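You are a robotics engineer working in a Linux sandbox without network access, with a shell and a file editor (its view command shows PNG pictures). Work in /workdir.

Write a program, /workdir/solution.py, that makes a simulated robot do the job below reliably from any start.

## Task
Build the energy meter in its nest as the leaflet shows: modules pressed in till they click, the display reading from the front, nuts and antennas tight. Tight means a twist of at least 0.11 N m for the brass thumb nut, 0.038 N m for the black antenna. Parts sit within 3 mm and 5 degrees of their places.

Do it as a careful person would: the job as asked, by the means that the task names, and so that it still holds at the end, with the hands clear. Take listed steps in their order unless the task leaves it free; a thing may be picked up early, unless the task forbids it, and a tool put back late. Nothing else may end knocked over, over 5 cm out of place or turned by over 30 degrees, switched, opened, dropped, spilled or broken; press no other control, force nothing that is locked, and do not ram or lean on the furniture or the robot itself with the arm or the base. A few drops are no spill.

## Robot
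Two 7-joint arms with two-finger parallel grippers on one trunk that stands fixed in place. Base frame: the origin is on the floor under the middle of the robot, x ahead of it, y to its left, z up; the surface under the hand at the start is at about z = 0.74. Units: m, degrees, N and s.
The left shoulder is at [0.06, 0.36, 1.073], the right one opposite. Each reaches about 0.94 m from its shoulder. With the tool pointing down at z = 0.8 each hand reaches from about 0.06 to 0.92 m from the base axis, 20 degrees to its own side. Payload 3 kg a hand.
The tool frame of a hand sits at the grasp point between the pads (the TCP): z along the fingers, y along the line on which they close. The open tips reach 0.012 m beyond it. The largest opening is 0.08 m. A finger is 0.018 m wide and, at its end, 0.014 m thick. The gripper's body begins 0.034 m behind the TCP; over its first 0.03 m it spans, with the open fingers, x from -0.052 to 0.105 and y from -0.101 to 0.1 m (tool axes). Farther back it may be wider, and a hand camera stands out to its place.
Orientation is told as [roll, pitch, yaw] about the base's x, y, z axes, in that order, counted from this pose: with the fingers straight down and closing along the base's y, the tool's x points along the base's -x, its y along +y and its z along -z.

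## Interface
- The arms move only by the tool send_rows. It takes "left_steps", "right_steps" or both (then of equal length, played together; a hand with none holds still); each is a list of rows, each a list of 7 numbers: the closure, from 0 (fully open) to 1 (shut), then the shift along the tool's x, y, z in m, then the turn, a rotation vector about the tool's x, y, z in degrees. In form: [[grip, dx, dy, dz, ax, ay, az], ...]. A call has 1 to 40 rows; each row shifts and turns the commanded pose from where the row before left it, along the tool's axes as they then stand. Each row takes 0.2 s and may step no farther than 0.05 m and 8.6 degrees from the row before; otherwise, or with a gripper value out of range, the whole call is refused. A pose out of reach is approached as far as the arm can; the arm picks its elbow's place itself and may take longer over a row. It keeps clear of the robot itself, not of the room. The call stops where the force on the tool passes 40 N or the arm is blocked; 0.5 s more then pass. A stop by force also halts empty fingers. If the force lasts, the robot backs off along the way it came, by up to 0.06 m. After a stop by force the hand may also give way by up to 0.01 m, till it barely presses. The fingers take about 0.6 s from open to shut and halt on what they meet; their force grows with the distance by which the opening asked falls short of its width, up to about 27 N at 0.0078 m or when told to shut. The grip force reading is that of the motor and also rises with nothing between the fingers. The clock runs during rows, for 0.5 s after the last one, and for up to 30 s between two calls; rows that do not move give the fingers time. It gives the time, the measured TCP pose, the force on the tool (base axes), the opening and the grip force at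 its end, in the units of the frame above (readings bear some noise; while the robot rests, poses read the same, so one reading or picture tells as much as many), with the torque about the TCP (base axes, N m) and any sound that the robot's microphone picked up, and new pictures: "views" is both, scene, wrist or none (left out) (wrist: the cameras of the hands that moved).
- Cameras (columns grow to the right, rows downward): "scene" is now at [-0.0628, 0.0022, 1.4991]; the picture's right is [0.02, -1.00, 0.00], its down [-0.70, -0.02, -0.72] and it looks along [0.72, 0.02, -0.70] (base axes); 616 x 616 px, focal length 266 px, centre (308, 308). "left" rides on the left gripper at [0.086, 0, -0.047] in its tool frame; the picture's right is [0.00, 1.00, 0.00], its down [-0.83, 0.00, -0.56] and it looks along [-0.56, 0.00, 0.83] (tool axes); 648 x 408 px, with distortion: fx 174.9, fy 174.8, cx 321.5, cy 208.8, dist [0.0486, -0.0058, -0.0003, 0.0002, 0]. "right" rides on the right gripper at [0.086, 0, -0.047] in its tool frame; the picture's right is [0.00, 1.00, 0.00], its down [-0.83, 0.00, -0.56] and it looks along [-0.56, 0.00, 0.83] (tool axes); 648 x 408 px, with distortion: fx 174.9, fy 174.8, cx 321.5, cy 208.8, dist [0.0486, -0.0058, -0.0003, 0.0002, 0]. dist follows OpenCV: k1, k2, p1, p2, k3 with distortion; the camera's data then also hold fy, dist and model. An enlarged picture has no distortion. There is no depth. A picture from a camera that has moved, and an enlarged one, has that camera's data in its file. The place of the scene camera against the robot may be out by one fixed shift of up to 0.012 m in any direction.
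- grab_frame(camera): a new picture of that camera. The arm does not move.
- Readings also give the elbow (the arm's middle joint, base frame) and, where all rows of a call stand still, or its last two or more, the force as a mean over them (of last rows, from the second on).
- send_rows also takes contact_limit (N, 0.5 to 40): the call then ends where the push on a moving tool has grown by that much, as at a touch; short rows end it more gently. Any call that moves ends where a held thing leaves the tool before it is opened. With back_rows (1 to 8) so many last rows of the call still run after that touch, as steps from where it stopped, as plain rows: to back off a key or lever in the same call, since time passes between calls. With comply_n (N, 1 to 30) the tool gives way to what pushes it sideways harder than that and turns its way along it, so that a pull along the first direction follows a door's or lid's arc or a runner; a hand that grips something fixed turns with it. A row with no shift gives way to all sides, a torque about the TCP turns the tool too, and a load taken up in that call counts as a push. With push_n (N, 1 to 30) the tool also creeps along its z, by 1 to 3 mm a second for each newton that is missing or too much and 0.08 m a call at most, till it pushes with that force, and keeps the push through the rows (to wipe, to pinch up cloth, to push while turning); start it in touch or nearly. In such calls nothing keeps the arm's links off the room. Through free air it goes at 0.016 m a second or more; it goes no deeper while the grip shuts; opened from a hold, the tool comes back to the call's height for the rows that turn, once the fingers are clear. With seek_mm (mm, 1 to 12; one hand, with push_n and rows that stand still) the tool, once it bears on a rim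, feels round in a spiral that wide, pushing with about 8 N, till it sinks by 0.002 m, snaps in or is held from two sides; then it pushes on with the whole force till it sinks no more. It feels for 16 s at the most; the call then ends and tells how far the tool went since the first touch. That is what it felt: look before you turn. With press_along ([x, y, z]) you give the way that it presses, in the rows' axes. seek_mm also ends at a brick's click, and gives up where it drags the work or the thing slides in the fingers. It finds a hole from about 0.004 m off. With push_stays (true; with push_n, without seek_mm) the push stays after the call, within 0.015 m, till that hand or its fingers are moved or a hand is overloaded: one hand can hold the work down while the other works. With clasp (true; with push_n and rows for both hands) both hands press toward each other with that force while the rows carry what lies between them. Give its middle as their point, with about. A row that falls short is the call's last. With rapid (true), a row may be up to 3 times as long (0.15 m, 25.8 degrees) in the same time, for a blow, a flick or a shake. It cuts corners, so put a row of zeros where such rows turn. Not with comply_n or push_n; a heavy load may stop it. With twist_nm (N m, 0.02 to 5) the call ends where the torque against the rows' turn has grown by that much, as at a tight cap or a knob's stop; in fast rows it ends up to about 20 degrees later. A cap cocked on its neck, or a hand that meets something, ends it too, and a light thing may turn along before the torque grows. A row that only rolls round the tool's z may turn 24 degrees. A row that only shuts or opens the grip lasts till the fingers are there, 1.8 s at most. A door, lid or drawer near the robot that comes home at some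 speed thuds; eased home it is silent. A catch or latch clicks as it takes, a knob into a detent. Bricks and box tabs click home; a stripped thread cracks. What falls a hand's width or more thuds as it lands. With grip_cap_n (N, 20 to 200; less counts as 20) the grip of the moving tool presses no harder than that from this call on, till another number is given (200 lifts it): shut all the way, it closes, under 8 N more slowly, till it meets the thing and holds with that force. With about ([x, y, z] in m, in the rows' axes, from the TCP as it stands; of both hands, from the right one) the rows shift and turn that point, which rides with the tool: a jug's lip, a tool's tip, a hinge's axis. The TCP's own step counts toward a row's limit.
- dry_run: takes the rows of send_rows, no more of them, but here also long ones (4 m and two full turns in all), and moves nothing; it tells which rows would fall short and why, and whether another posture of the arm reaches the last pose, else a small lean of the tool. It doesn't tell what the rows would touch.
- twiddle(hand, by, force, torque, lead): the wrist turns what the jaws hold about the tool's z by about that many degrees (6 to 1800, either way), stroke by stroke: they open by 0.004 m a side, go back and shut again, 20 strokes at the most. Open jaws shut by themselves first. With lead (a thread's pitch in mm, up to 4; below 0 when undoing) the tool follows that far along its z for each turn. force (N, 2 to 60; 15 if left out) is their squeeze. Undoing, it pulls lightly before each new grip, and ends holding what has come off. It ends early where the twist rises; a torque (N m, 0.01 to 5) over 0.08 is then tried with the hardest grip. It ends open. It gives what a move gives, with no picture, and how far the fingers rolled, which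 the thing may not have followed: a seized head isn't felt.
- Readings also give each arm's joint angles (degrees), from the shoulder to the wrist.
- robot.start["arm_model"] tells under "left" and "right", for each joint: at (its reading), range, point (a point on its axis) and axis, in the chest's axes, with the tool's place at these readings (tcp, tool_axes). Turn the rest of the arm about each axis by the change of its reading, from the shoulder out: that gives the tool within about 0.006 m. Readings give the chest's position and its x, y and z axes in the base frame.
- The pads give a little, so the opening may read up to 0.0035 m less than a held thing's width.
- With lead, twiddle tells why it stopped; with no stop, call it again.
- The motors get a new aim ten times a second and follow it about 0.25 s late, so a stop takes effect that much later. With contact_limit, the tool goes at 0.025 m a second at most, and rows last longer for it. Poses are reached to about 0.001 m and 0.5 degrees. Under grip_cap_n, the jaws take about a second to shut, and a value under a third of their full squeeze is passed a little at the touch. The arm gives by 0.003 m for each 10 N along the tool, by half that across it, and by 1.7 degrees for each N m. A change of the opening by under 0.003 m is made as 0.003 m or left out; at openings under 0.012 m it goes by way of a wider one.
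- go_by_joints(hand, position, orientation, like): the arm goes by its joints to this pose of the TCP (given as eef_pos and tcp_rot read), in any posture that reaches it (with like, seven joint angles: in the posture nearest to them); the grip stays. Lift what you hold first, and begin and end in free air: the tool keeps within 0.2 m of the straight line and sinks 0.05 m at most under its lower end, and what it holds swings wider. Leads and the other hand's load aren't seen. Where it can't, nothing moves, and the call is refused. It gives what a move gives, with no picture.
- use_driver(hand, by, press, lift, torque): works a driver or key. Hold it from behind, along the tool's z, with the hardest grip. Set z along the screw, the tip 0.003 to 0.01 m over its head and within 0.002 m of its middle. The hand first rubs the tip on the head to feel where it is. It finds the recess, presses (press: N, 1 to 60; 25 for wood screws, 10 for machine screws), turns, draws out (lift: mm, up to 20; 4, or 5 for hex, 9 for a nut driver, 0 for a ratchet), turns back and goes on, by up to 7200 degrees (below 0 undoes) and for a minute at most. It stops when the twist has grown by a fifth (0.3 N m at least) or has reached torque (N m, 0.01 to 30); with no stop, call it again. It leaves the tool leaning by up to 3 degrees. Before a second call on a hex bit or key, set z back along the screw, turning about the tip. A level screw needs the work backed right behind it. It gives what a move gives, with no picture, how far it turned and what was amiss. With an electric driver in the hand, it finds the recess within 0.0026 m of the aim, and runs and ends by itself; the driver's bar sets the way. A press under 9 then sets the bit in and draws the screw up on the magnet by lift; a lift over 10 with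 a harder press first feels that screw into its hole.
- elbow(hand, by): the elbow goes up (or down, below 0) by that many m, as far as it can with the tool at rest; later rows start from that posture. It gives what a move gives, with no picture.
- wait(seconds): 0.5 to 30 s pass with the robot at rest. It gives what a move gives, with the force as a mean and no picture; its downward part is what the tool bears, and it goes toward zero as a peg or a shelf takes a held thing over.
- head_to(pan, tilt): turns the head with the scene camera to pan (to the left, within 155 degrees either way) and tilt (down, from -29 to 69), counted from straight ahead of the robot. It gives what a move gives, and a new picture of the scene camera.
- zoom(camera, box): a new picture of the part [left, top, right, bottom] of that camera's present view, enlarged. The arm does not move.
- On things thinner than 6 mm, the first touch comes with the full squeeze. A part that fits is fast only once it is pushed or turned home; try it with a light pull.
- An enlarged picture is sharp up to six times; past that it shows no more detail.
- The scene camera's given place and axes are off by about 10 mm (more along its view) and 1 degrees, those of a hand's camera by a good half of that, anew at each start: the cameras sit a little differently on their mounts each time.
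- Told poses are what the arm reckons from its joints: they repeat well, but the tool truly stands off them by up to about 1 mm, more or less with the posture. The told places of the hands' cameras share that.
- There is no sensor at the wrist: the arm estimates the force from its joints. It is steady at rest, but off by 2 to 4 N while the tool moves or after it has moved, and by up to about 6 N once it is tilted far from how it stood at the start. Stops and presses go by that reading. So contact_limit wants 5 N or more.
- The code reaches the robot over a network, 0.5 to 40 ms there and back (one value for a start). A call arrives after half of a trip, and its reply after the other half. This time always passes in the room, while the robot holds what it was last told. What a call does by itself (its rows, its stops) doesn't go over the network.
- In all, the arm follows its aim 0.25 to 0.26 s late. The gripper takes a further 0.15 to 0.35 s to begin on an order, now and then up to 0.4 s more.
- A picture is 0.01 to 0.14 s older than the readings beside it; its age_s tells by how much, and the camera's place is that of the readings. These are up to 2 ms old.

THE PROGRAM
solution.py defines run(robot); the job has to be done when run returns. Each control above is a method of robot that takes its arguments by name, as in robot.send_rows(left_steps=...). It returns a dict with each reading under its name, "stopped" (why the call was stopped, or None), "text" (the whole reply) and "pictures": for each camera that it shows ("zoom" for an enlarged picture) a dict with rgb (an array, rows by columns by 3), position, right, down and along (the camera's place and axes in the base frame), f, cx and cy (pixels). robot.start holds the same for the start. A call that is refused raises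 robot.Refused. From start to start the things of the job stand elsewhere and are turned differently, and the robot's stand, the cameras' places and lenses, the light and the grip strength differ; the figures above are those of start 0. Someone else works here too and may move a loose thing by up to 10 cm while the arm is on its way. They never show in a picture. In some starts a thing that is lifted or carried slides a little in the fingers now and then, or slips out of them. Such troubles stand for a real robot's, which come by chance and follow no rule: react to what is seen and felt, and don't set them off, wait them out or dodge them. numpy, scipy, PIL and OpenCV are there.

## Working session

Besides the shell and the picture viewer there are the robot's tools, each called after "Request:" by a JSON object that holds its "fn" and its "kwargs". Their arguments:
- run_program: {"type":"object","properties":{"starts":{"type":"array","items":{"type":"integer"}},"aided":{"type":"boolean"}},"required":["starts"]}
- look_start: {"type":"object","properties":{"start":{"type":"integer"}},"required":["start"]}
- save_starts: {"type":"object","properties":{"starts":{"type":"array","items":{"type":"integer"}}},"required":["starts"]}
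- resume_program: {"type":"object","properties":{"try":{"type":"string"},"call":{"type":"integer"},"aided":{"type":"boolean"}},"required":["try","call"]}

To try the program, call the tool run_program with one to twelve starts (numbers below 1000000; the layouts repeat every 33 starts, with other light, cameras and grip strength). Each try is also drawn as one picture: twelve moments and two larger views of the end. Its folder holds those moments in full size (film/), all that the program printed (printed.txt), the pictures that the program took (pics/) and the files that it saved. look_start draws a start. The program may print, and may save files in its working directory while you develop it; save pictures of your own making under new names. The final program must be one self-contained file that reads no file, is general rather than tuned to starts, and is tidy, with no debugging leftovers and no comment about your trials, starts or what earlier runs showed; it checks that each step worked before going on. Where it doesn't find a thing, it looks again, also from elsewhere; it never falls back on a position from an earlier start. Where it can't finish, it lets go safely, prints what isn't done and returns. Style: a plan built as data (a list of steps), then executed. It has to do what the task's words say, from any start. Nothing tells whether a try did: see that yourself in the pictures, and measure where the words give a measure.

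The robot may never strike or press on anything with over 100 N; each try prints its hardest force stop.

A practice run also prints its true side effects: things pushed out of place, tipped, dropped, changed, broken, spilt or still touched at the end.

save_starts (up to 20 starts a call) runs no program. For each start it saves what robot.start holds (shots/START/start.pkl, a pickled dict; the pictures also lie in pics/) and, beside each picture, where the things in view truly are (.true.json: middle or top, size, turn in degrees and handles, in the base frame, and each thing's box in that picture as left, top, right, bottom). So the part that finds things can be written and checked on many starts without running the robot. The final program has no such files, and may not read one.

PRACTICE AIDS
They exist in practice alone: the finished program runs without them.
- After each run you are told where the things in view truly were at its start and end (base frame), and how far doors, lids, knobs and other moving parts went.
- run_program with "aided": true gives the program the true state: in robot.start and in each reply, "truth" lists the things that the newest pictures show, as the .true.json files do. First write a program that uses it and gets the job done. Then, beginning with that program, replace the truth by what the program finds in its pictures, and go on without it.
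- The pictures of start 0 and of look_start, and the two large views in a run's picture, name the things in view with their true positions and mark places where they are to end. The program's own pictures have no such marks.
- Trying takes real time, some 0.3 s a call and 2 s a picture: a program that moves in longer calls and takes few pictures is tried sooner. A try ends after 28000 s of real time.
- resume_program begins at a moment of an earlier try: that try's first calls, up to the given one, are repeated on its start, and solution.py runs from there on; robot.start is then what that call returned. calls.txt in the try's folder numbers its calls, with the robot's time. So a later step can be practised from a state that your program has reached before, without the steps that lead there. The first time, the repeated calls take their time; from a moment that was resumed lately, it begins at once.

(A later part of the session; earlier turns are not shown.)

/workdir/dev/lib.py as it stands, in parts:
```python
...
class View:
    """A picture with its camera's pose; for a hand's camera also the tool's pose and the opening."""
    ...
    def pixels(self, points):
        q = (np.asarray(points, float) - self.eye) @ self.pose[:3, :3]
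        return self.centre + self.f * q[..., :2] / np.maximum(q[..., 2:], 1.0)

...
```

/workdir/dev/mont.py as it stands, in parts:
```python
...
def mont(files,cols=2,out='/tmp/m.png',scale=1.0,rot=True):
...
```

```bash
cd /workdir/dev; cat src/10_frames.py src/20_pictures.py
```

```text
import itertools
from dataclasses import dataclass, field

import cv2
import numpy as np
from scipy import ndimage
from scipy.spatial.transform import Rotation


class Trouble(Exception):
    """A step did not go as planned; it may be tried again."""


# ---------------------------------------------------------------- frames

def shift(x=0.0, y=0.0, z=0.0):
    pose = np.eye(4)
    pose[:3, 3] = x, y, z
    return pose


def spin(vector):
    """The turn about a rotation vector given in degrees."""
    pose = np.eye(4)
    pose[:3, :3] = cv2.Rodrigues(np.radians(np.asarray(vector, float)))[0]
    return pose


def turn(axis, degrees):
    return spin(np.eye(3)["xyz".index(axis)] * degrees)


def inv(pose):
    out = np.eye(4)
    out[:3, :3] = pose[:3, :3].T
    out[:3, 3] = -pose[:3, :3].T @ pose[:3, 3]
    return out


def apply(pose, points):
    return np.asarray(points, float) @ pose[:3, :3].T + pose[:3, 3]


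def unit(vector):
    return vector / (np.linalg.norm(vector, axis=-1, keepdims=True) + 1e-12)


def wrap(degrees, period=360.0):
    return (degrees + period / 2) % period - period / 2


def rotvec(pose):
    return np.degrees(Rotation.from_matrix(pose[:3, :3]).as_rotvec())


def apart(a, b):
    """Distance and angle between two poses."""
    return np.linalg.norm(a[:3, 3] - b[:3, 3]), np.linalg.norm(rotvec(inv(a) @ b))


def angle(u, v):
    return np.degrees(np.arccos(np.clip(unit(np.asarray(u, float)) @ unit(np.asarray(v, float)), -1, 1)))


def heading(pose):
    return np.degrees(np.arctan2(pose[1, 0], pose[0, 0]))


def nudged(pose, x, axes=np.eye(4)):
    """The pose shifted by x[:3] and turned about its origin by x[3:], both along the given axes."""
    out = spin(axes[:3, :3] @ x[3:6]) @ pose
    out[:3, 3] = pose[:3, 3] + axes[:3, :3] @ x[:3]
    return out


UP = np.array([0.0, 0.0, 1.0])
DOWN = np.diag([-1.0, 1.0, -1.0, 1.0])


def tool_pose(at, yaw=0.0, pitch=0.0, roll=0.0):
    """A pose of the tool; a positive pitch lifts its camera side."""
    return shift(*at) @ turn("z", yaw) @ DOWN @ turn("y", pitch) @ turn("x", roll)


def tool_angles(pose):
    """Yaw, pitch and roll as tool_pose takes them."""
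    yaw, pitch, roll = Rotation.from_matrix(DOWN[:3, :3] @ pose[:3, :3]).as_euler("ZYX", degrees=True)
    return np.array([-yaw, pitch, roll])


# ---------------------------------------------------------------- pictures and edge fitting

@dataclass
class View:
    """A picture with its camera's pose; for a hand's camera also the tool's pose and the opening."""
    rgb: np.ndarray
    pose: np.ndarray
    f: float
    centre: np.ndarray
    tool: np.ndarray = None
    gap: float = 0.0

    @property
    def eye(self):
        return self.pose[:3, 3]

    def pixels(self, points):
        q = (np.asarray(points, float) - self.eye) @ self.pose[:3, :3]
        return self.centre + self.f * q[..., :2] / np.maximum(q[..., 2:], 1.0)

    def rays(self, pixels):
        flat = (np.asarray(pixels, float) - self.centre) / self.f
        return np.concatenate([flat, np.ones_like(flat[..., :1])], -1) @ self.pose[:3, :3].T

    def at_height(self, pixels, z):
        rays = self.rays(pixels)
        return self.eye + rays * ((z - self.eye[2]) / np.minimum(rays[..., 2], -1e-3))[..., None]

    def shows(self, pixels, margin=3):
        size = np.array(self.rgb.shape[1::-1])
        return np.all((pixels >= margin) & (pixels < size - 1 - margin), axis=-1)

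    def scale(self, point):
        """Pixels for each millimetre at a point."""
        return self.f / ((point - self.eye) @ self.pose[:3, 2])

    def tones(self):
        return cv2.GaussianBlur(np.sqrt(self.rgb * 255), (0, 0), 0.8)


def sample(image, pixels):
    grid = np.asarray(pixels, np.float32)
    flat = grid.reshape(-1, 2)
    rows = -(-len(flat) // 4096)
    padded = np.resize(flat, (rows, 4096, 2))
    values = cv2.remap(image, padded[..., 0], padded[..., 1], cv2.INTER_LINEAR, borderMode=cv2.BORDER_REPLICATE)
    return values.reshape(rows * 4096, -1)[:len(flat)].reshape(grid.shape[:-1] + image.shape[2:])


def line(a, b, count=10, margin=0.1):
    """Samples of an edge: rows of a point and the edge's direction there."""
    a, b = np.asarray(a, float), np.asarray(b, float)
    along = np.linspace(margin, 1 - margin, count)[:, None]
    return np.hstack([a + (b - a) * along, np.tile(unit(b - a), (count, 1))])


def arc(centre, radius, count=16, middle=0.0, half=np.pi):
    a = middle + half * ((np.arange(count) + 0.5) * 2 / count - 1)
    return np.hstack([np.asarray(centre, float) + radius * np.c_[np.cos(a), np.sin(a), 0 * a],
                      np.c_[-np.sin(a), np.cos(a), 0 * a]])


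def rim(centre, radius, eye, near, count=10, half=1.3):
    """The part of a level circle that lies toward the eye, or away from it."""
    toward = np.arctan2(eye[1] - centre[1], eye[0] - centre[0])
    return arc(centre, radius, count, toward + (0 if near else np.pi), half)


def flanks(centre, radius, low, high, eye, count=8):
    """The two outlines of an upright cylinder."""
    toward = np.arctan2(eye[1] - centre[1], eye[0] - centre[0])
    aside = np.arccos(min(radius / np.hypot(eye[0] - centre[0], eye[1] - centre[1]), 1.0))
    feet = [(centre[0] + radius * np.cos(a), centre[1] + radius * np.sin(a)) for a in (toward - aside, toward + aside)]
    return np.vstack([line((*foot, low), (*foot, high), count) for foot in feet])


def oblong(centre, half_x, half_y, count=10, margin=0.12):
    corners = np.asarray(centre, float) + np.array([[-1, -1, 0], [1, -1, 0], [1, 1, 0], [-1, 1, 0]]) * [half_x, half_y, 0]
    return np.vstack([line(corners[i - 1], corners[i], count, margin) for i in range(4)])


def walls(centre, half, low, high, eye, inside=False, count=8):
    """The outline of four upright walls, seen from outside them or through their opening."""
    out = []
    for axis, side in itertools.product((0, 1), (-1, 1)):
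        facing = side * (eye[axis] - centre[axis]) > half[axis]
        middle = np.array([*centre, high if facing == inside else low], float)
        middle[axis] += side * half[axis]
        along = np.eye(3)[1 - axis] * half[1 - axis]
        out.append(line(middle - along, middle + along, count, 0.22))
    return np.vstack(out)


def placed(pose, edges):
    return np.hstack([apply(pose, edges[:, :3]), edges[:, 3:] @ pose[:3, :3].T])


def edge_normals(view, edges):
    pixels = view.pixels(edges[:, :3])
    along = unit(view.pixels(edges[:, :3] + 0.01 * edges[:, 3:]) - pixels)
    return pixels, np.c_[along[:, 1], -along[:, 0]]


def find_edges(tones, pixels, normals, reach):
    """How far along its normal each sample finds an edge in the picture, and whether it does."""
    steps = np.arange(-np.ceil(reach) - 1, np.ceil(reach) + 1.01, 0.5)
    across = pixels[:, None] + steps[None, :, None] * normals[:, None]
    beside = normals[:, None, ::-1] * [-1.5, 1.5]
    profile = sum(sample(tones, across + k * beside) for k in (-1, 0, 1)) / 3
    slope = np.linalg.norm(profile[:, 2:] - profile[:, :-2], axis=2)
    steps = steps[2:-2]
    peak = (slope[:, 1:-1] >= slope[:, 2:]) & (slope[:, 1:-1] > slope[:, :-2])
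    score = peak * np.minimum(slope[:, 1:-1], 1.0 + 0.3 * slope[:, 1:-1]) * np.exp(-(steps / reach) ** 2)
    best, row = score.argmax(1), np.arange(len(score))
    a, b, c = (slope[row, best + k] for k in range(3))
    return steps[best] + 0.25 * (a - c) / np.minimum(a - 2 * b + c, -1e-6), score.max(1) > 0.1


@dataclass
class Fit:
    x: np.ndarray
    share: float
    spread: np.ndarray


def fit_edges(views, model, spread, reaches, start=None):
    """Fit the numbers x so that the edges of model(x, view) lie on the pictures' edges.

    model gives the edge samples and which of them can be seen. spread says how far each number
    may be from zero; reaches says how far, in pixels, each round looks for the edges.
    """
    spread = np.asarray(spread, float)
    x = np.zeros(len(spread)) if start is None else np.array(start, float)
    tones = [view.tones() for view in views]
    for reach in reaches:
        misses, slopes, looked = [], [], 0
        for view, image in zip(views, tones):
            edges, seen = model(x, view)
            pixels, normals = edge_normals(view, edges)
            seen = seen & view.shows(pixels)
            offsets, found = find_edges(image, pixels, normals, reach)
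            moved = [view.pixels(model(x + 1e-3 * step, view, x)[0][:, :3]) for step in np.eye(len(x))]
            slopes.append(np.stack([((m - pixels) * normals).sum(1) / 1e-3 for m in moved], 1)[seen & found])
            misses.append(offsets[seen & found])
            looked += seen.sum()
        miss, slope, step = np.concatenate(misses), np.vstack(slopes), np.zeros(len(x))
        for width in np.geomspace(0.6, 0.22, 6) * reach:
            weight = 1 / (1 + ((miss - slope @ step) / width) ** 2) ** 2 / max(1.0, width ** 2)
            normal = slope.T @ (slope * weight[:, None]) + np.diag(spread ** -2)
            step = np.linalg.solve(normal, slope.T @ (weight * miss) - x / spread ** 2)
        x = x + step
    share = np.sum(np.abs(miss - slope @ step) < 0.5 * reaches[-1]) / max(looked, 12)
    return Fit(x, share, np.sqrt(np.diag(np.linalg.inv(normal))))


def edge_support(view, candidates, blur):
    """For each set of edge samples, how strongly the picture's edges run along it."""
    tones = cv2.GaussianBlur(view.tones(), (0, 0), blur)
    candidates = np.asarray(candidates)
    pixels, normals = edge_normals(view, candidates.reshape(-1, 6))
    slope = np.linalg.norm(sample(tones, pixels + blur * normals) - sample(tones, pixels - blur * normals), axis=1)
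    return (np.minimum(slope, 3.0) * view.shows(pixels)).reshape(candidates.shape[:2]).mean(1)
```

```bash
cd /workdir/dev; cat src/30_arm.py rec.py d_collect.py mont.py
```

```text
# ---------------------------------------------------------------- the robot

FULL_GAP = 80.0
TIP = 12.0
CAMERA_AXES = np.array([[0, -0.8267, -0.5626], [1, 0, 0], [0, -0.5626, 0.8267]])
CAMERA_AT = np.array([86.0, 0.0, -47.0])

# Edges of the finger on the tool's +y side as the hand's camera sees them; y counts from the pad's face.
FINGER_EDGES = [
    [(-8.59, 8.2, -5.52), (-8.54, 0.3, -5.33)], [(-8.5, 8.1, -5.7), (8.5, 8.09, -5.67)],
    [(8.67, 9.5, -5.2), (8.69, 9.55, 9.0)], [(7.19, 9.9, 11.29), (7.08, 1.0, 11.16)],
    [(8.7, 14.49, -5.3), (8.44, 14.48, 8.4)], [(8.72, 15.69, -5.4), (10.08, 24.04, -20.05)],
    [(-9.12, 8.04, -5.64), (-10.33, 16.45, -20.21)],
]


def finger_edges(gap):
    return np.vstack([line((a + np.array([0, gap / 2, 0])) * [1, side, 1], (b + np.array([0, gap / 2, 0])) * [1, side, 1], 14)
                      for a, b in FINGER_EDGES for side in (1, -1)])


def camera_pose(picture):
    """The camera's pose as the robot tells it."""
    pose = shift(*np.asarray(picture["position"]) * 1000)
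    u, _, vt = np.linalg.svd(np.array([picture[k] for k in ("right", "down", "along")], float).T)
    pose[:3, :3] = u @ vt
    return pose


class Camera:
    """A camera that takes enlarged pictures of given points, with its mounting error and colour cast taken out."""

    def __init__(self, robot, name):
        self.robot, self.name = robot, name
        self.lens = robot.start["pictures"][name]
        self.error = np.eye(4)
        self.gain = np.full(3, 1 / 255, np.float32)

    def zoom(self, told, points):
        """The told pose and a picture that takes in the points, for a camera that is told to be at about that pose."""
        q = apply(inv(told @ self.error), points)
        flat = q[:, :2] / np.maximum(q[:, 2:], 5.0)
        k1, k2 = self.lens.get("dist", (0, 0))[:2]
        r2 = np.minimum((flat ** 2).sum(1, keepdims=True), 5.0)
        pixels = flat * (1 + k1 * r2 + k2 * r2 ** 2) * self.lens["f"] + [self.lens["cx"], self.lens["cy"]]
        size = np.array(self.lens["rgb"].shape[1::-1])
        half = np.maximum(np.ptp(pixels, axis=0) / 2, size / 13)
        middle = np.clip((pixels.min(0) + pixels.max(0)) / 2, size / 13, size * 12 / 13)
        box = np.r_[np.maximum(middle - half, 0), np.minimum(middle + half, size)]
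        picture = self.robot.zoom(camera=self.name, box=[round(float(v), 1) for v in box])["pictures"]["zoom"]
        told = camera_pose(picture)
        centre = np.array([picture["cx"], picture["cy"]]) - 0.5
        return told, View(picture["rgb"].astype(np.float32) * self.gain, told @ self.error, picture["f"], centre)


class Arm:
    """One arm: its motions, its gripper and its camera."""

    def __init__(self, robot, name):
        self.robot, self.name = robot, name
        self.side = 1 if name == "left" else -1
        chest = np.array(robot.start["chest position"]) * 1000
        self.shoulder = chest + np.array(robot.start["arm_model"][name]["point"][0]) * 1000
        self.camera = Camera(robot, name)
        self.offsets = []
        self.opening = FULL_GAP
        self.read(robot.start)
        self.aim = self.pose.copy()

    def read(self, reply):
        self.reply = reply
        self.pose = shift(*np.array(reply[self.name + "_eef_pos"]) * 1000)
        self.pose[:3, :3] = Rotation.from_euler("xyz", reply[self.name + "_tcp_rot"], degrees=True).as_matrix() @ DOWN[:3, :3]
        self.gap = reply[self.name + "_finger_gap"] * 1000
        self.force = np.array(reply[self.name + "_contact_force"])
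        return reply

    def reaches(self, pose, stretch=700.0):
        """Whether the arm, elbow up, gets the tool there with every joint well within its range."""
        z = pose[:3, 2]
        flange = pose[:3, 3] - 207 * z - self.shoulder
        forearm = unit(unit(flange * [1, 1, 0]) - 0.45 * UP)
        for _ in range(6):
            out = unit(forearm - z * (forearm @ z))
            wrist = flange - 88 * out
            span = np.clip(np.linalg.norm(wrist), 100, 719)
            dip = np.arccos((span ** 2 + 392.8 ** 2 - 326.6 ** 2) / (2 * span * 392.8)) + np.radians(12.1)
            across = unit(np.cross(UP, wrist))
            forearm = unit(wrist) * np.cos(dip) + np.cross(across, unit(wrist)) * np.sin(dip)
        roll = self.side * np.degrees(np.arctan2(out @ pose[:3, 1], -out @ pose[:3, 0]))
        return (300 < np.linalg.norm(wrist) < stretch and 18 < angle(forearm, z) < 160
                and angle(np.cross(z, out), -across) < 110 and not 104 < -roll < 166)

    def unwound(self, pose):
        """The tool's angles, the yaw counted so that turning between two of them keeps within the wrist's range."""
        angles = tool_angles(pose)
        out = pose[:3, 3] - self.shoulder
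        middle = np.degrees(np.arctan2(out[1], out[0])) - 45 * self.side
        angles[0] = middle + wrap(angles[0] - middle)
        return angles

    def between(self, a, b, shares):
        ends = [np.r_[pose[:3, 3], self.unwound(pose)] for pose in (a, b)]
        return [tool_pose(x[:3], *x[3:]) for x in (ends[0] + s * (ends[1] - ends[0]) for s in shares)]

    def eased(self, a, b, step):
        """Poses from a to b that speed up and slow down, step apart at the most."""
        turning = np.abs(self.unwound(b) - self.unwound(a)).sum()
        rows = max(np.linalg.norm(b[:3, 3] - a[:3, 3]) / step, turning / 8.0)
        if rows <= 1:
            return [b]
        count = int(np.ceil(rows)) + 2
        speed = np.minimum(np.minimum(np.arange(count) + 0.5, np.arange(count)[::-1] + 0.5) / 2, 1.0)
        return self.between(a, b, np.cumsum(speed) / speed.sum())

    def play(self, poses, **options):
        """Send the poses as rows; the reply tells why they stopped, if they did."""
        closure = float(np.clip(1 - self.opening / FULL_GAP, 0, 1))
        for first in range(0, len(poses), 40):
            rows = []
            for pose in poses[first:first + 40]:
                step = inv(self.aim) @ pose
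                rows.append([closure, *np.round(step[:3, 3] / 1000, 6).tolist(), *np.round(rotvec(step), 4).tolist()])
                self.aim = pose
            self.read(self.robot.send_rows(**{self.name + "_steps": rows}, **options))
            if self.reply["stopped"]:
                break
        distance, turned = apart(self.aim, self.pose)
        if self.reply["stopped"] or "push_n" in options or "comply_n" in options or distance > 4 or turned > 2:
            self.aim = self.pose.copy()
        return self.reply

    def go(self, *goals, step=45.0):
        """Move through free air by way of the goals."""
        self.play([pose for a, b in zip((self.aim, *goals), goals) for pose in self.eased(a, b, step)])
        distance, turned = apart(self.pose, goals[-1])
        if self.reply["stopped"] or distance > 4 or turned > 2:
            raise Trouble(f"the {self.name} arm fell short: {self.reply['stopped']}")

    def settle(self):
        """Rest a moment, and bring the reckoning of the commanded pose closer to the measured one."""
        self.read(self.robot.wait(seconds=0.5))
        miss = np.r_[self.pose[:3, 3] - self.aim[:3, 3], rotvec(self.pose @ inv(self.aim))]
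        self.aim = nudged(self.aim, 0.4 * miss)

    def grip(self, opening, rows=1, **options):
        self.opening = opening
        return self.play([self.aim] * rows, **options)

    def mount(self):
        """The pose of the camera in the tool's frame, as the robot tells it."""
        pose = shift(*(np.mean(self.offsets, axis=0) if self.offsets else CAMERA_AT))
        pose[:3, :3] = CAMERA_AXES
        return pose

    def lens(self):
        """The true pose of the camera in the tool's frame."""
        return self.mount() @ self.camera.error

    def look(self, points):
        """An enlarged picture of the points, from where the arm rests."""
        told, view = self.camera.zoom(self.pose @ self.mount(), points)
        self.offsets.append(apply(inv(self.pose), told[:3, 3]))
        view.tool, view.gap = told @ inv(self.mount()), self.gap
        return view

    def calibrate(self):
        """Find how the camera sits on its mount, from the edges of the fingers."""
        views = []
        for opening in (FULL_GAP, 24.0):
            self.grip(opening, rows=5)
            self.settle()
            views.append(self.look(apply(self.pose, corners((20, opening / 2 + 26, 22), (0, 0, -3)))))
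        gaps = [FULL_GAP, views[1].gap]
        for view in views:
            view.pose = self.mount()

        def model(x, view, _=None):
            edges = finger_edges(gaps[0] if view is views[0] else gaps[1] + x[6])
            return placed(view.pose @ inv(nudged(np.eye(4), x)) @ inv(view.pose), edges), np.ones(len(edges), bool)

        grid = np.array(list(itertools.product(np.arange(-15, 15.1, 1.5), repeat=3)))
        support = 0
        for view in views:
            edges = model(np.zeros(7), view)[0][::3]
            support = support + edge_support(view, edges - np.c_[grid @ CAMERA_AXES.T, 0 * grid][:, None], 3.0)
        fit = fit_edges(views, model, [10, 10, 10, 1, 1, 1, 0.2], (10, 8, 5, 3, 2, 1.5), np.r_[grid[support.argmax()], 0, 0, 0, 0])
        if fit.share < 0.55:
            raise Trouble(f"the {self.name} camera does not see the fingers")
        self.camera.error = nudged(np.eye(4), fit.x)
        return fit


def corners(half, centre=(0, 0, 0)):
    return np.array(list(itertools.product((-1, 1), repeat=3))) * half + centre


# ---- dev recorder
import pickle as _pk, sys as _sys, time as _time
class Rec:
    def __init__(s,robot):
        s._r=robot; s.start=robot.start; s.Refused=robot.Refused; s.n=0; s.f=open('calls.pkl','wb'); s.k=0
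        _pk.dump(('start',{},s._slim(robot.start)),s.f)
    def _slim(s,r):
        r=dict(r); r['pictures']={k:{a:b for a,b in p.items() if a!='rgb'} for k,p in (r.get('pictures') or {}).items()}; return r
    def __getattr__(s,name):
        def call(**kw):
            s.n+=1
            r=getattr(s._r,name)(**kw); _pk.dump((name,kw,s._slim(r)),s.f); s.f.flush(); return r
        return call
def keep(name,view,**more):
    d=dict(vars(view)); d['rgb']=cv2.imencode('.png',np.clip(view.rgb*255,0,255).round().astype(np.uint8))[1]; d.update(more); _pk.dump(d,open(name+'.view','wb'))
def viewpoint(arm,P,dist,yaws,pitches=(0,-15,-30,-40)):
    for pitch in pitches:
        for yaw in yaws:
            T=tool_pose((0,0,0),yaw,pitch); cam=T@arm.lens()
            d=T[:3,:3]@unit(np.array([-0.62,0,0.78])); T[:3,3]=P-d*dist-cam[:3,3]
            if arm.reaches(T): return T
def run(robot):
    _sys.stdout=open('log.txt','w',buffering=1)
    robot=Rec(robot); truth=robot.start['truth']; _pk.dump(truth,open('truth.pkl','wb'))
    L,R=arms=Arm(robot,'left'),Arm(robot,'right')
    nuts=[t['centre'] for t in truth if 'nut' in t['name'] and t['yaw']==-90]
    first=[t['centre'] for t in truth if 'nut' in t['name']]
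    k=[i for i,c in enumerate(first) if c in nuts][0]
    nest=np.array([first[k][0]*1000+85,first[k][1]*1000+52*k+155,757]); print('nest',nest); _pk.dump(nest,open('nest.pkl','wb'))
    park=lambda a: tool_pose((330,a.side*480,1000),0)
    for a in arms:
        a.go(tool_pose((520,a.side*200,1000),0,30))
        try: f=a.calibrate(); print(a.name,f.x.round(2),f.share,f.spread.round(2))
        except Trouble as e: print(e)
        a.grip(80); a.go(park(a))
    sc=Camera(robot,'scene'); told=camera_pose(sc.lens)
    keep('scene_all',sc.zoom(told,corners((260,400,0),nest+[40,0,0]))[1])
    for i,(x,y) in enumerate([(-110,-270),(150,-270),(-110,0),(150,0),(-30,250)]): keep(f'scene{i}',sc.zoom(told,corners((150,150,0),nest+[x,y,0]))[1])
    def tall(a,T): 
        up=a.aim.copy(); up[2,3]=max(up[2,3],900); T2=T.copy(); T2[2,3]=max(T[2,3],900); a.go(up,T2,T); a.settle()
    for a in arms:
        for yaw in (-90*a.side,0):
            T=viewpoint(a,nest+[0,15,25],190,[yaw],(15,0,-15))
            if T is None: continue
            tall(a,T); keep(f'nest_{a.name}{yaw}',a.look(corners((45,105,32),nest+[0,0,28])))
        for i,t in enumerate(truth):
            P=np.array(t['centre'])*1000; big=t['size'][0]>0.1
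            if (a is L)!=bool(big or P[1]>0): continue
            az=np.degrees(np.arctan2(*(P-a.shoulder)[1::-1]))
            yaws=[[0,az]]
            if 'transformer' in t['name'] and P[0]<nest[0]+90 and P[1]>nest[1]-290:
                yaws=[[y] for y in (t['yaw']+90*k for k in range(4))]
            if 'nut' in t['name'] and t['yaw']==-90 and i<15: continue
            for j,ys in enumerate(yaws):
                T=viewpoint(a,P,230 if big else 150,ys,(15,0,-15) if big else (0,-15,-30))
                if T is None: print('no view',t); continue
                tall(a,T); h=105 if big else 28
                keep(f'{t["name"].split()[-2 if "module" in t["name"] or "board" in t["name"] else -1]}_{i}_{j}',a.look(corners((h,h,10),P)),truth=t,hand=a.name)
        T=viewpoint(a,nest+[100,0,30],220,[0,30*a.side],(0,-15))
        if T is not None: tall(a,T); keep(f'antenna_{a.name}',a.look(corners((15,45,45),nest+[100,0,28])))
        if a is R:
            for j,(x,y,yaw) in enumerate([(-130,-250,0),(-20,-200,-50),(-100,-400,20)]):
                tall(a,tool_pose(nest+[x,y,260],yaw,-5)); keep(f'bin{j}',a.look(corners((260,130,50),nest+[90,-340,30])))
        tall(a,park(a))
import sys,cv2,numpy as np
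def mont(files,cols=2,out='/tmp/m.png',scale=1.0,rot=True):
    ims=[]
    for f in files:
        im=cv2.imread(f) if isinstance(f,str) else f
        if rot: im=im[::-1,::-1].copy()
        if scale!=1: im=cv2.resize(im,None,fx=scale,fy=scale,interpolation=cv2.INTER_AREA if scale<1 else cv2.INTER_CUBIC)
        if isinstance(f,str): cv2.putText(im,f.split('/')[-1][:-4],(5,18),0,0.6,(0,0,255),2)
        ims.append(im)
    H=max(i.shape[0] for i in ims);W=max(i.shape[1] for i in ims)
    ims=[cv2.copyMakeBorder(i,0,H-i.shape[0]+2,0,W-i.shape[1]+2,0) for i in ims]
    while len(ims)%cols: ims.append(np.zeros_like(ims[0]))
    cv2.imwrite(out,np.vstack([np.hstack(ims[i:i+cols]) for i in range(0,len(ims),cols)]))
if __name__=='__main__':
    mont(sys.argv[3:],int(sys.argv[1]),scale=float(sys.argv[2]))
```

```bash
cd /workdir; ls runs/008_start8 runs/008_start0 | head -150; cat runs/008_start8/log.txt; ls shots/0 shots/0/pics
```

```text
runs/008_start0:
antenna_left.view
calls.pkl
calls.txt
cover_2_0.view
film
film.png
log.txt
logic_1_0.view
nest.pkl
nest_left-90.view
nest_left0.view
nest_right0.view
nest_right90.view
pics
power_0_0.view
printed.txt
scene0.view
scene1.view
scene2.view
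scene3.view
scene4.view
scene_all.view
solution.py
spacer_4_0.view
transformer_8_0.view
truth.pkl

runs/008_start8:
antenna_left.view
antenna_right.view
bin0.view
bin1.view
bin2.view
calls.pkl
calls.txt
cover_2_0.view
display_11_0.view
film
film.png
log.txt
logic_1_0.view
nest.pkl
nest_left-90.view
nest_left0.view
nest_right0.view
nest_right90.view
nut_13_0.view
nut_15_0.view
pics
power_0_0.view
printed.txt
radio_12_0.view
scene0.view
scene1.view
scene2.view
scene3.view
scene4.view
scene_all.view
solution.py
spacer_3_0.view
spacer_4_0.view
spacer_5_0.view
spacer_6_0.view
supply_7_0.view
transformer_10_0.view
transformer_8_0.view
transformer_8_2.view
transformer_8_3.view
truth.pkl
nest [645.  40. 757.]
left [ 1.44  0.9  -7.61  0.41  0.52  0.29 -0.12] 0.9974489795918368 [0.21 0.25 0.16 0.16 0.1  0.06 0.05]
right [-0.81  2.38 -1.62 -0.07 -0.09  0.07 -0.05] 0.9897959183673469 [0.18 0.21 0.14 0.14 0.09 0.05 0.05]
no view {'name': 'blue transformer', 'centre': [0.597, -0.248, 0.755], 'size': [0.014, 0.02, 0.019], 'yaw': 126.0, 'tilt': 90, 'foot_top_z': [0.748, 0.762]}
no view {'name': 'blue transformer', 'centre': [0.45, -0.277, 0.747], 'size': [0.014, 0.02, 0.019], 'yaw': 75.0, 'tilt': 90, 'foot_top_z': [0.74, 0.754]}
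shots/0:
pics
start.pkl

shots/0/pics:
000_left.json
000_left.png
000_left.true.json
000_right.json
000_right.png
000_right.true.json
000_scene.json
000_scene.png
000_scene.true.json
```

View /workdir/start0/pics/000_scene.png

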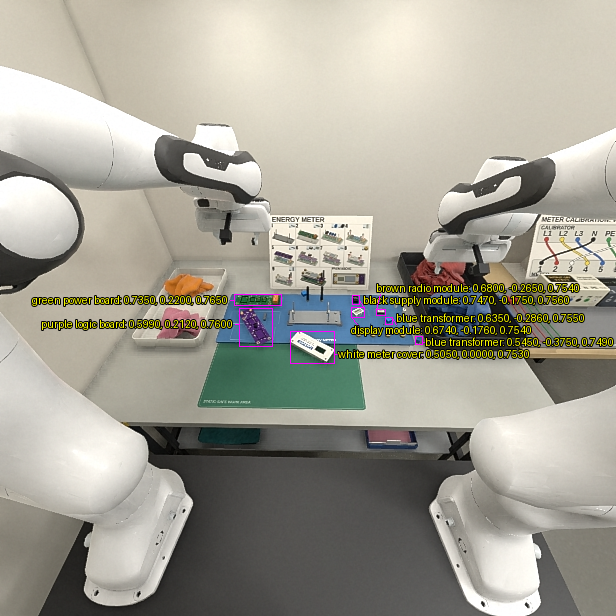

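```bash
cd /workdir/dev; cat > dv.py <<'EOF'
import pickle,sys,cv2,numpy as np,glob,os
sys.path.insert(0,'/workdir/dev')
from mont import mont
import lib
from lib import *
np.set_printoptions(precision=2,suppress=True,linewidth=160)
def load(f):
    d=pickle.load(open(f,'rb')); rgb=cv2.imdecode(d.pop('rgb'),1).astype(np.float32)/255
    v=View(rgb,d.pop('pose'),d.pop('f'),d.pop('centre'),d.pop('tool'),d.pop('gap')); v.more=d; v.name=os.path.basename(f)[:-5]; return v
def bgr(v,up=1):
    im=np.ascontiguousarray(np.clip(v.rgb*255,0,255).astype(np.uint8)[...,::-1])
    return cv2.resize(im,None,fx=up,fy=up,interpolation=cv2.INTER_CUBIC) if up!=1 else im
def upright(v,im,label=None):
    if v.tool is not None: im=im[::-1,::-1].copy()
    cv2.putText(im,label or getattr(v,'name',''),(5,18),0,0.6,(0,0,255),2); return im
def dots(v,im,pts,col=(0,255,255),up=1,r=1):
    for p in v.pixels(np.asarray(pts)[:,:3]): cv2.circle(im,tuple(int(round(c*16)) for c in (p+.5)*up-.5),int(r*16),col,-1,cv2.LINE_AA,4)
    return im
def show(vs,cols=2,scale=1.0,out='/tmp/m.png'):
    mont([upright(v,bgr(v)) for v in vs],cols,out,scale,False)
if __name__=='__main__':
    show([load(f) for f in sys.argv[3:]],int(sys.argv[1]),float(sys.argv[2]))
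EOF
python3 dv.py 3 0.9 ../runs/008_start8/scene*.view; python3 -c "
import pickle
for t in pickle.load(open('/workdir/runs/008_start8/truth.pkl','rb')): print(t)"
```

```text
{'name': 'green power board', 'centre': [0.735, 0.27, 0.765], 'size': [0.18, 0.056, 0.017], 'yaw': -90.0, 'tilt': 0, 'foot_top_z': [0.757, 0.774]}
{'name': 'purple logic board', 'centre': [0.642, 0.33, 0.761], 'size': [0.18, 0.056, 0.013], 'yaw': 93.0, 'tilt': 7, 'foot_top_z': [0.744, 0.778]}
{'name': 'white meter cover', 'centre': [0.555, 0.068, 0.757], 'size': [0.146, 0.056, 0.018], 'yaw': -90.0, 'tilt': 0, 'foot_top_z': [0.748, 0.766]}
{'name': 'cream spacer', 'centre': [0.692, -0.277, 0.76], 'size': [0.012, 0.012, 0.024], 'yaw': -169.0, 'tilt': 0, 'foot_top_z': [0.748, 0.772]}
{'name': 'cream spacer', 'centre': [0.631, -0.328, 0.752], 'size': [0.012, 0.012, 0.024], 'yaw': 49.0, 'tilt': 0, 'foot_top_z': [0.74, 0.764]}
{'name': 'cream spacer', 'centre': [0.779, -0.271, 0.76], 'size': [0.012, 0.012, 0.024], 'yaw': 65.0, 'tilt': 0, 'foot_top_z': [0.748, 0.772]}
{'name': 'cream spacer', 'centre': [0.769, -0.322, 0.746], 'size': [0.012, 0.012, 0.024], 'yaw': 179.0, 'tilt': 90, 'foot_top_z': [0.738, 0.753]}
{'name': 'black supply module', 'centre': [0.747, -0.125, 0.756], 'size': [0.022, 0.034, 0.016], 'yaw': -90.0, 'tilt': 0, 'foot_top_z': [0.748, 0.764]}
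{'name': 'blue transformer', 'centre': [0.597, -0.248, 0.755], 'size': [0.014, 0.02, 0.019], 'yaw': 126.0, 'tilt': 90, 'foot_top_z': [0.748, 0.762]}
{'name': 'blue transformer', 'centre': [0.45, -0.277, 0.747], 'size': [0.014, 0.02, 0.019], 'yaw': 75.0, 'tilt': 90, 'foot_top_z': [0.74, 0.754]}
{'name': 'blue transformer', 'centre': [0.806, -0.087, 0.749], 'size': [0.014, 0.02, 0.019], 'yaw': -31.0, 'tilt': 180, 'foot_top_z': [0.74, 0.759]}
{'name': 'display module', 'centre': [0.68, -0.145, 0.754], 'size': [0.04, 0.026, 0.013], 'yaw': -90.0, 'tilt': 0, 'foot_top_z': [0.748, 0.761]}
{'name': 'brown radio module', 'centre': [0.68, -0.215, 0.754], 'size': [0.03, 0.022, 0.013], 'yaw': -90.0, 'tilt': 0, 'foot_top_z': [0.748, 0.761]}
{'name': 'brass thumb nut', 'centre': [0.568, -0.097, 0.754], 'size': [0.018, 0.018, 0.013], 'yaw': 128.0, 'tilt': 0, 'foot_top_z': [0.748, 0.761]}
{'name': 'brass thumb nut', 'centre': [0.56, -0.167, 0.754], 'size': [0.018, 0.018, 0.013], 'yaw': -90.0, 'tilt': 0, 'foot_top_z': [0.748, 0.761]}
{'name': 'brass thumb nut', 'centre': [0.56, -0.219, 0.754], 'size': [0.018, 0.018, 0.013], 'yaw': -90.0, 'tilt': 0, 'foot_top_z': [0.748, 0.761]}
```

View /tmp/m.png

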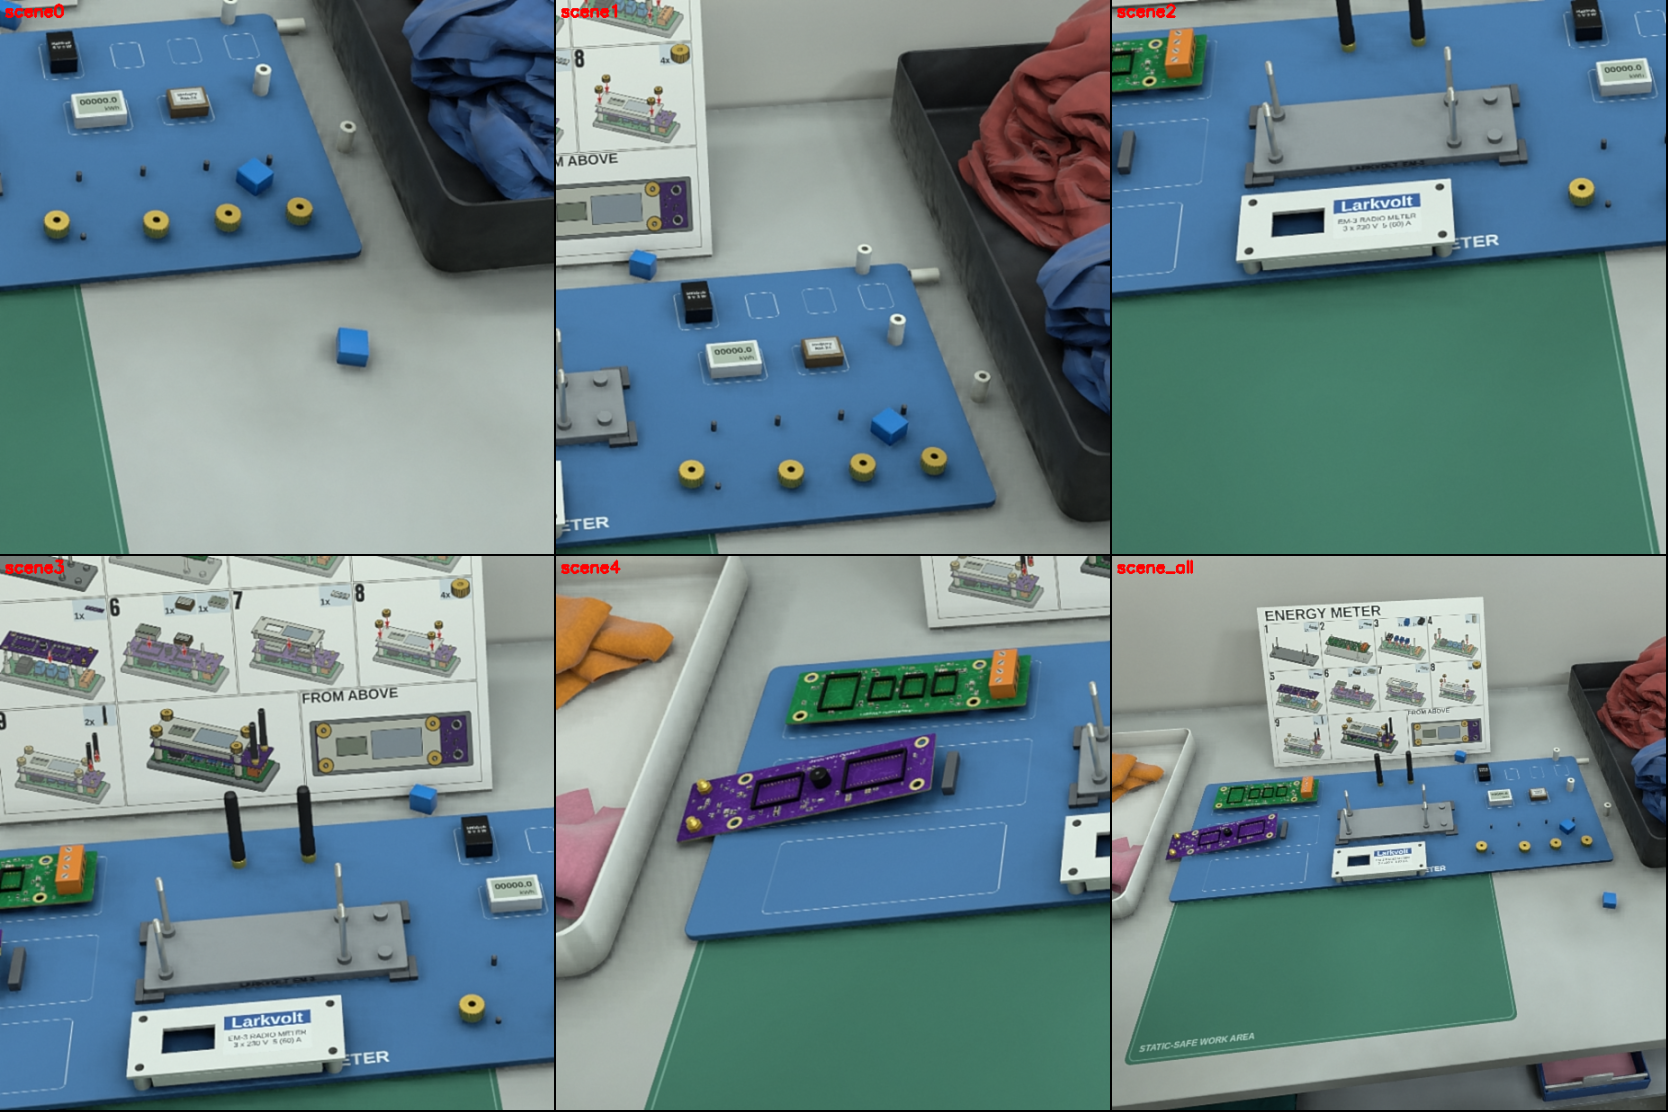

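```bash
cd /workdir/dev; R=../runs/008_start8; python3 dv.py 3 0.85 $R/nest_*.view $R/bin*.view $R/antenna*.view $R/power* $R/logic* $R/cover*; cp /tmp/m.png /tmp/m1.png;  python3 dv.py 3 0.8 $R/spacer*.view $R/transformer*.view $R/nut*.view $R/supply* $R/display* $R/radio*
```

```text
(no output)
```

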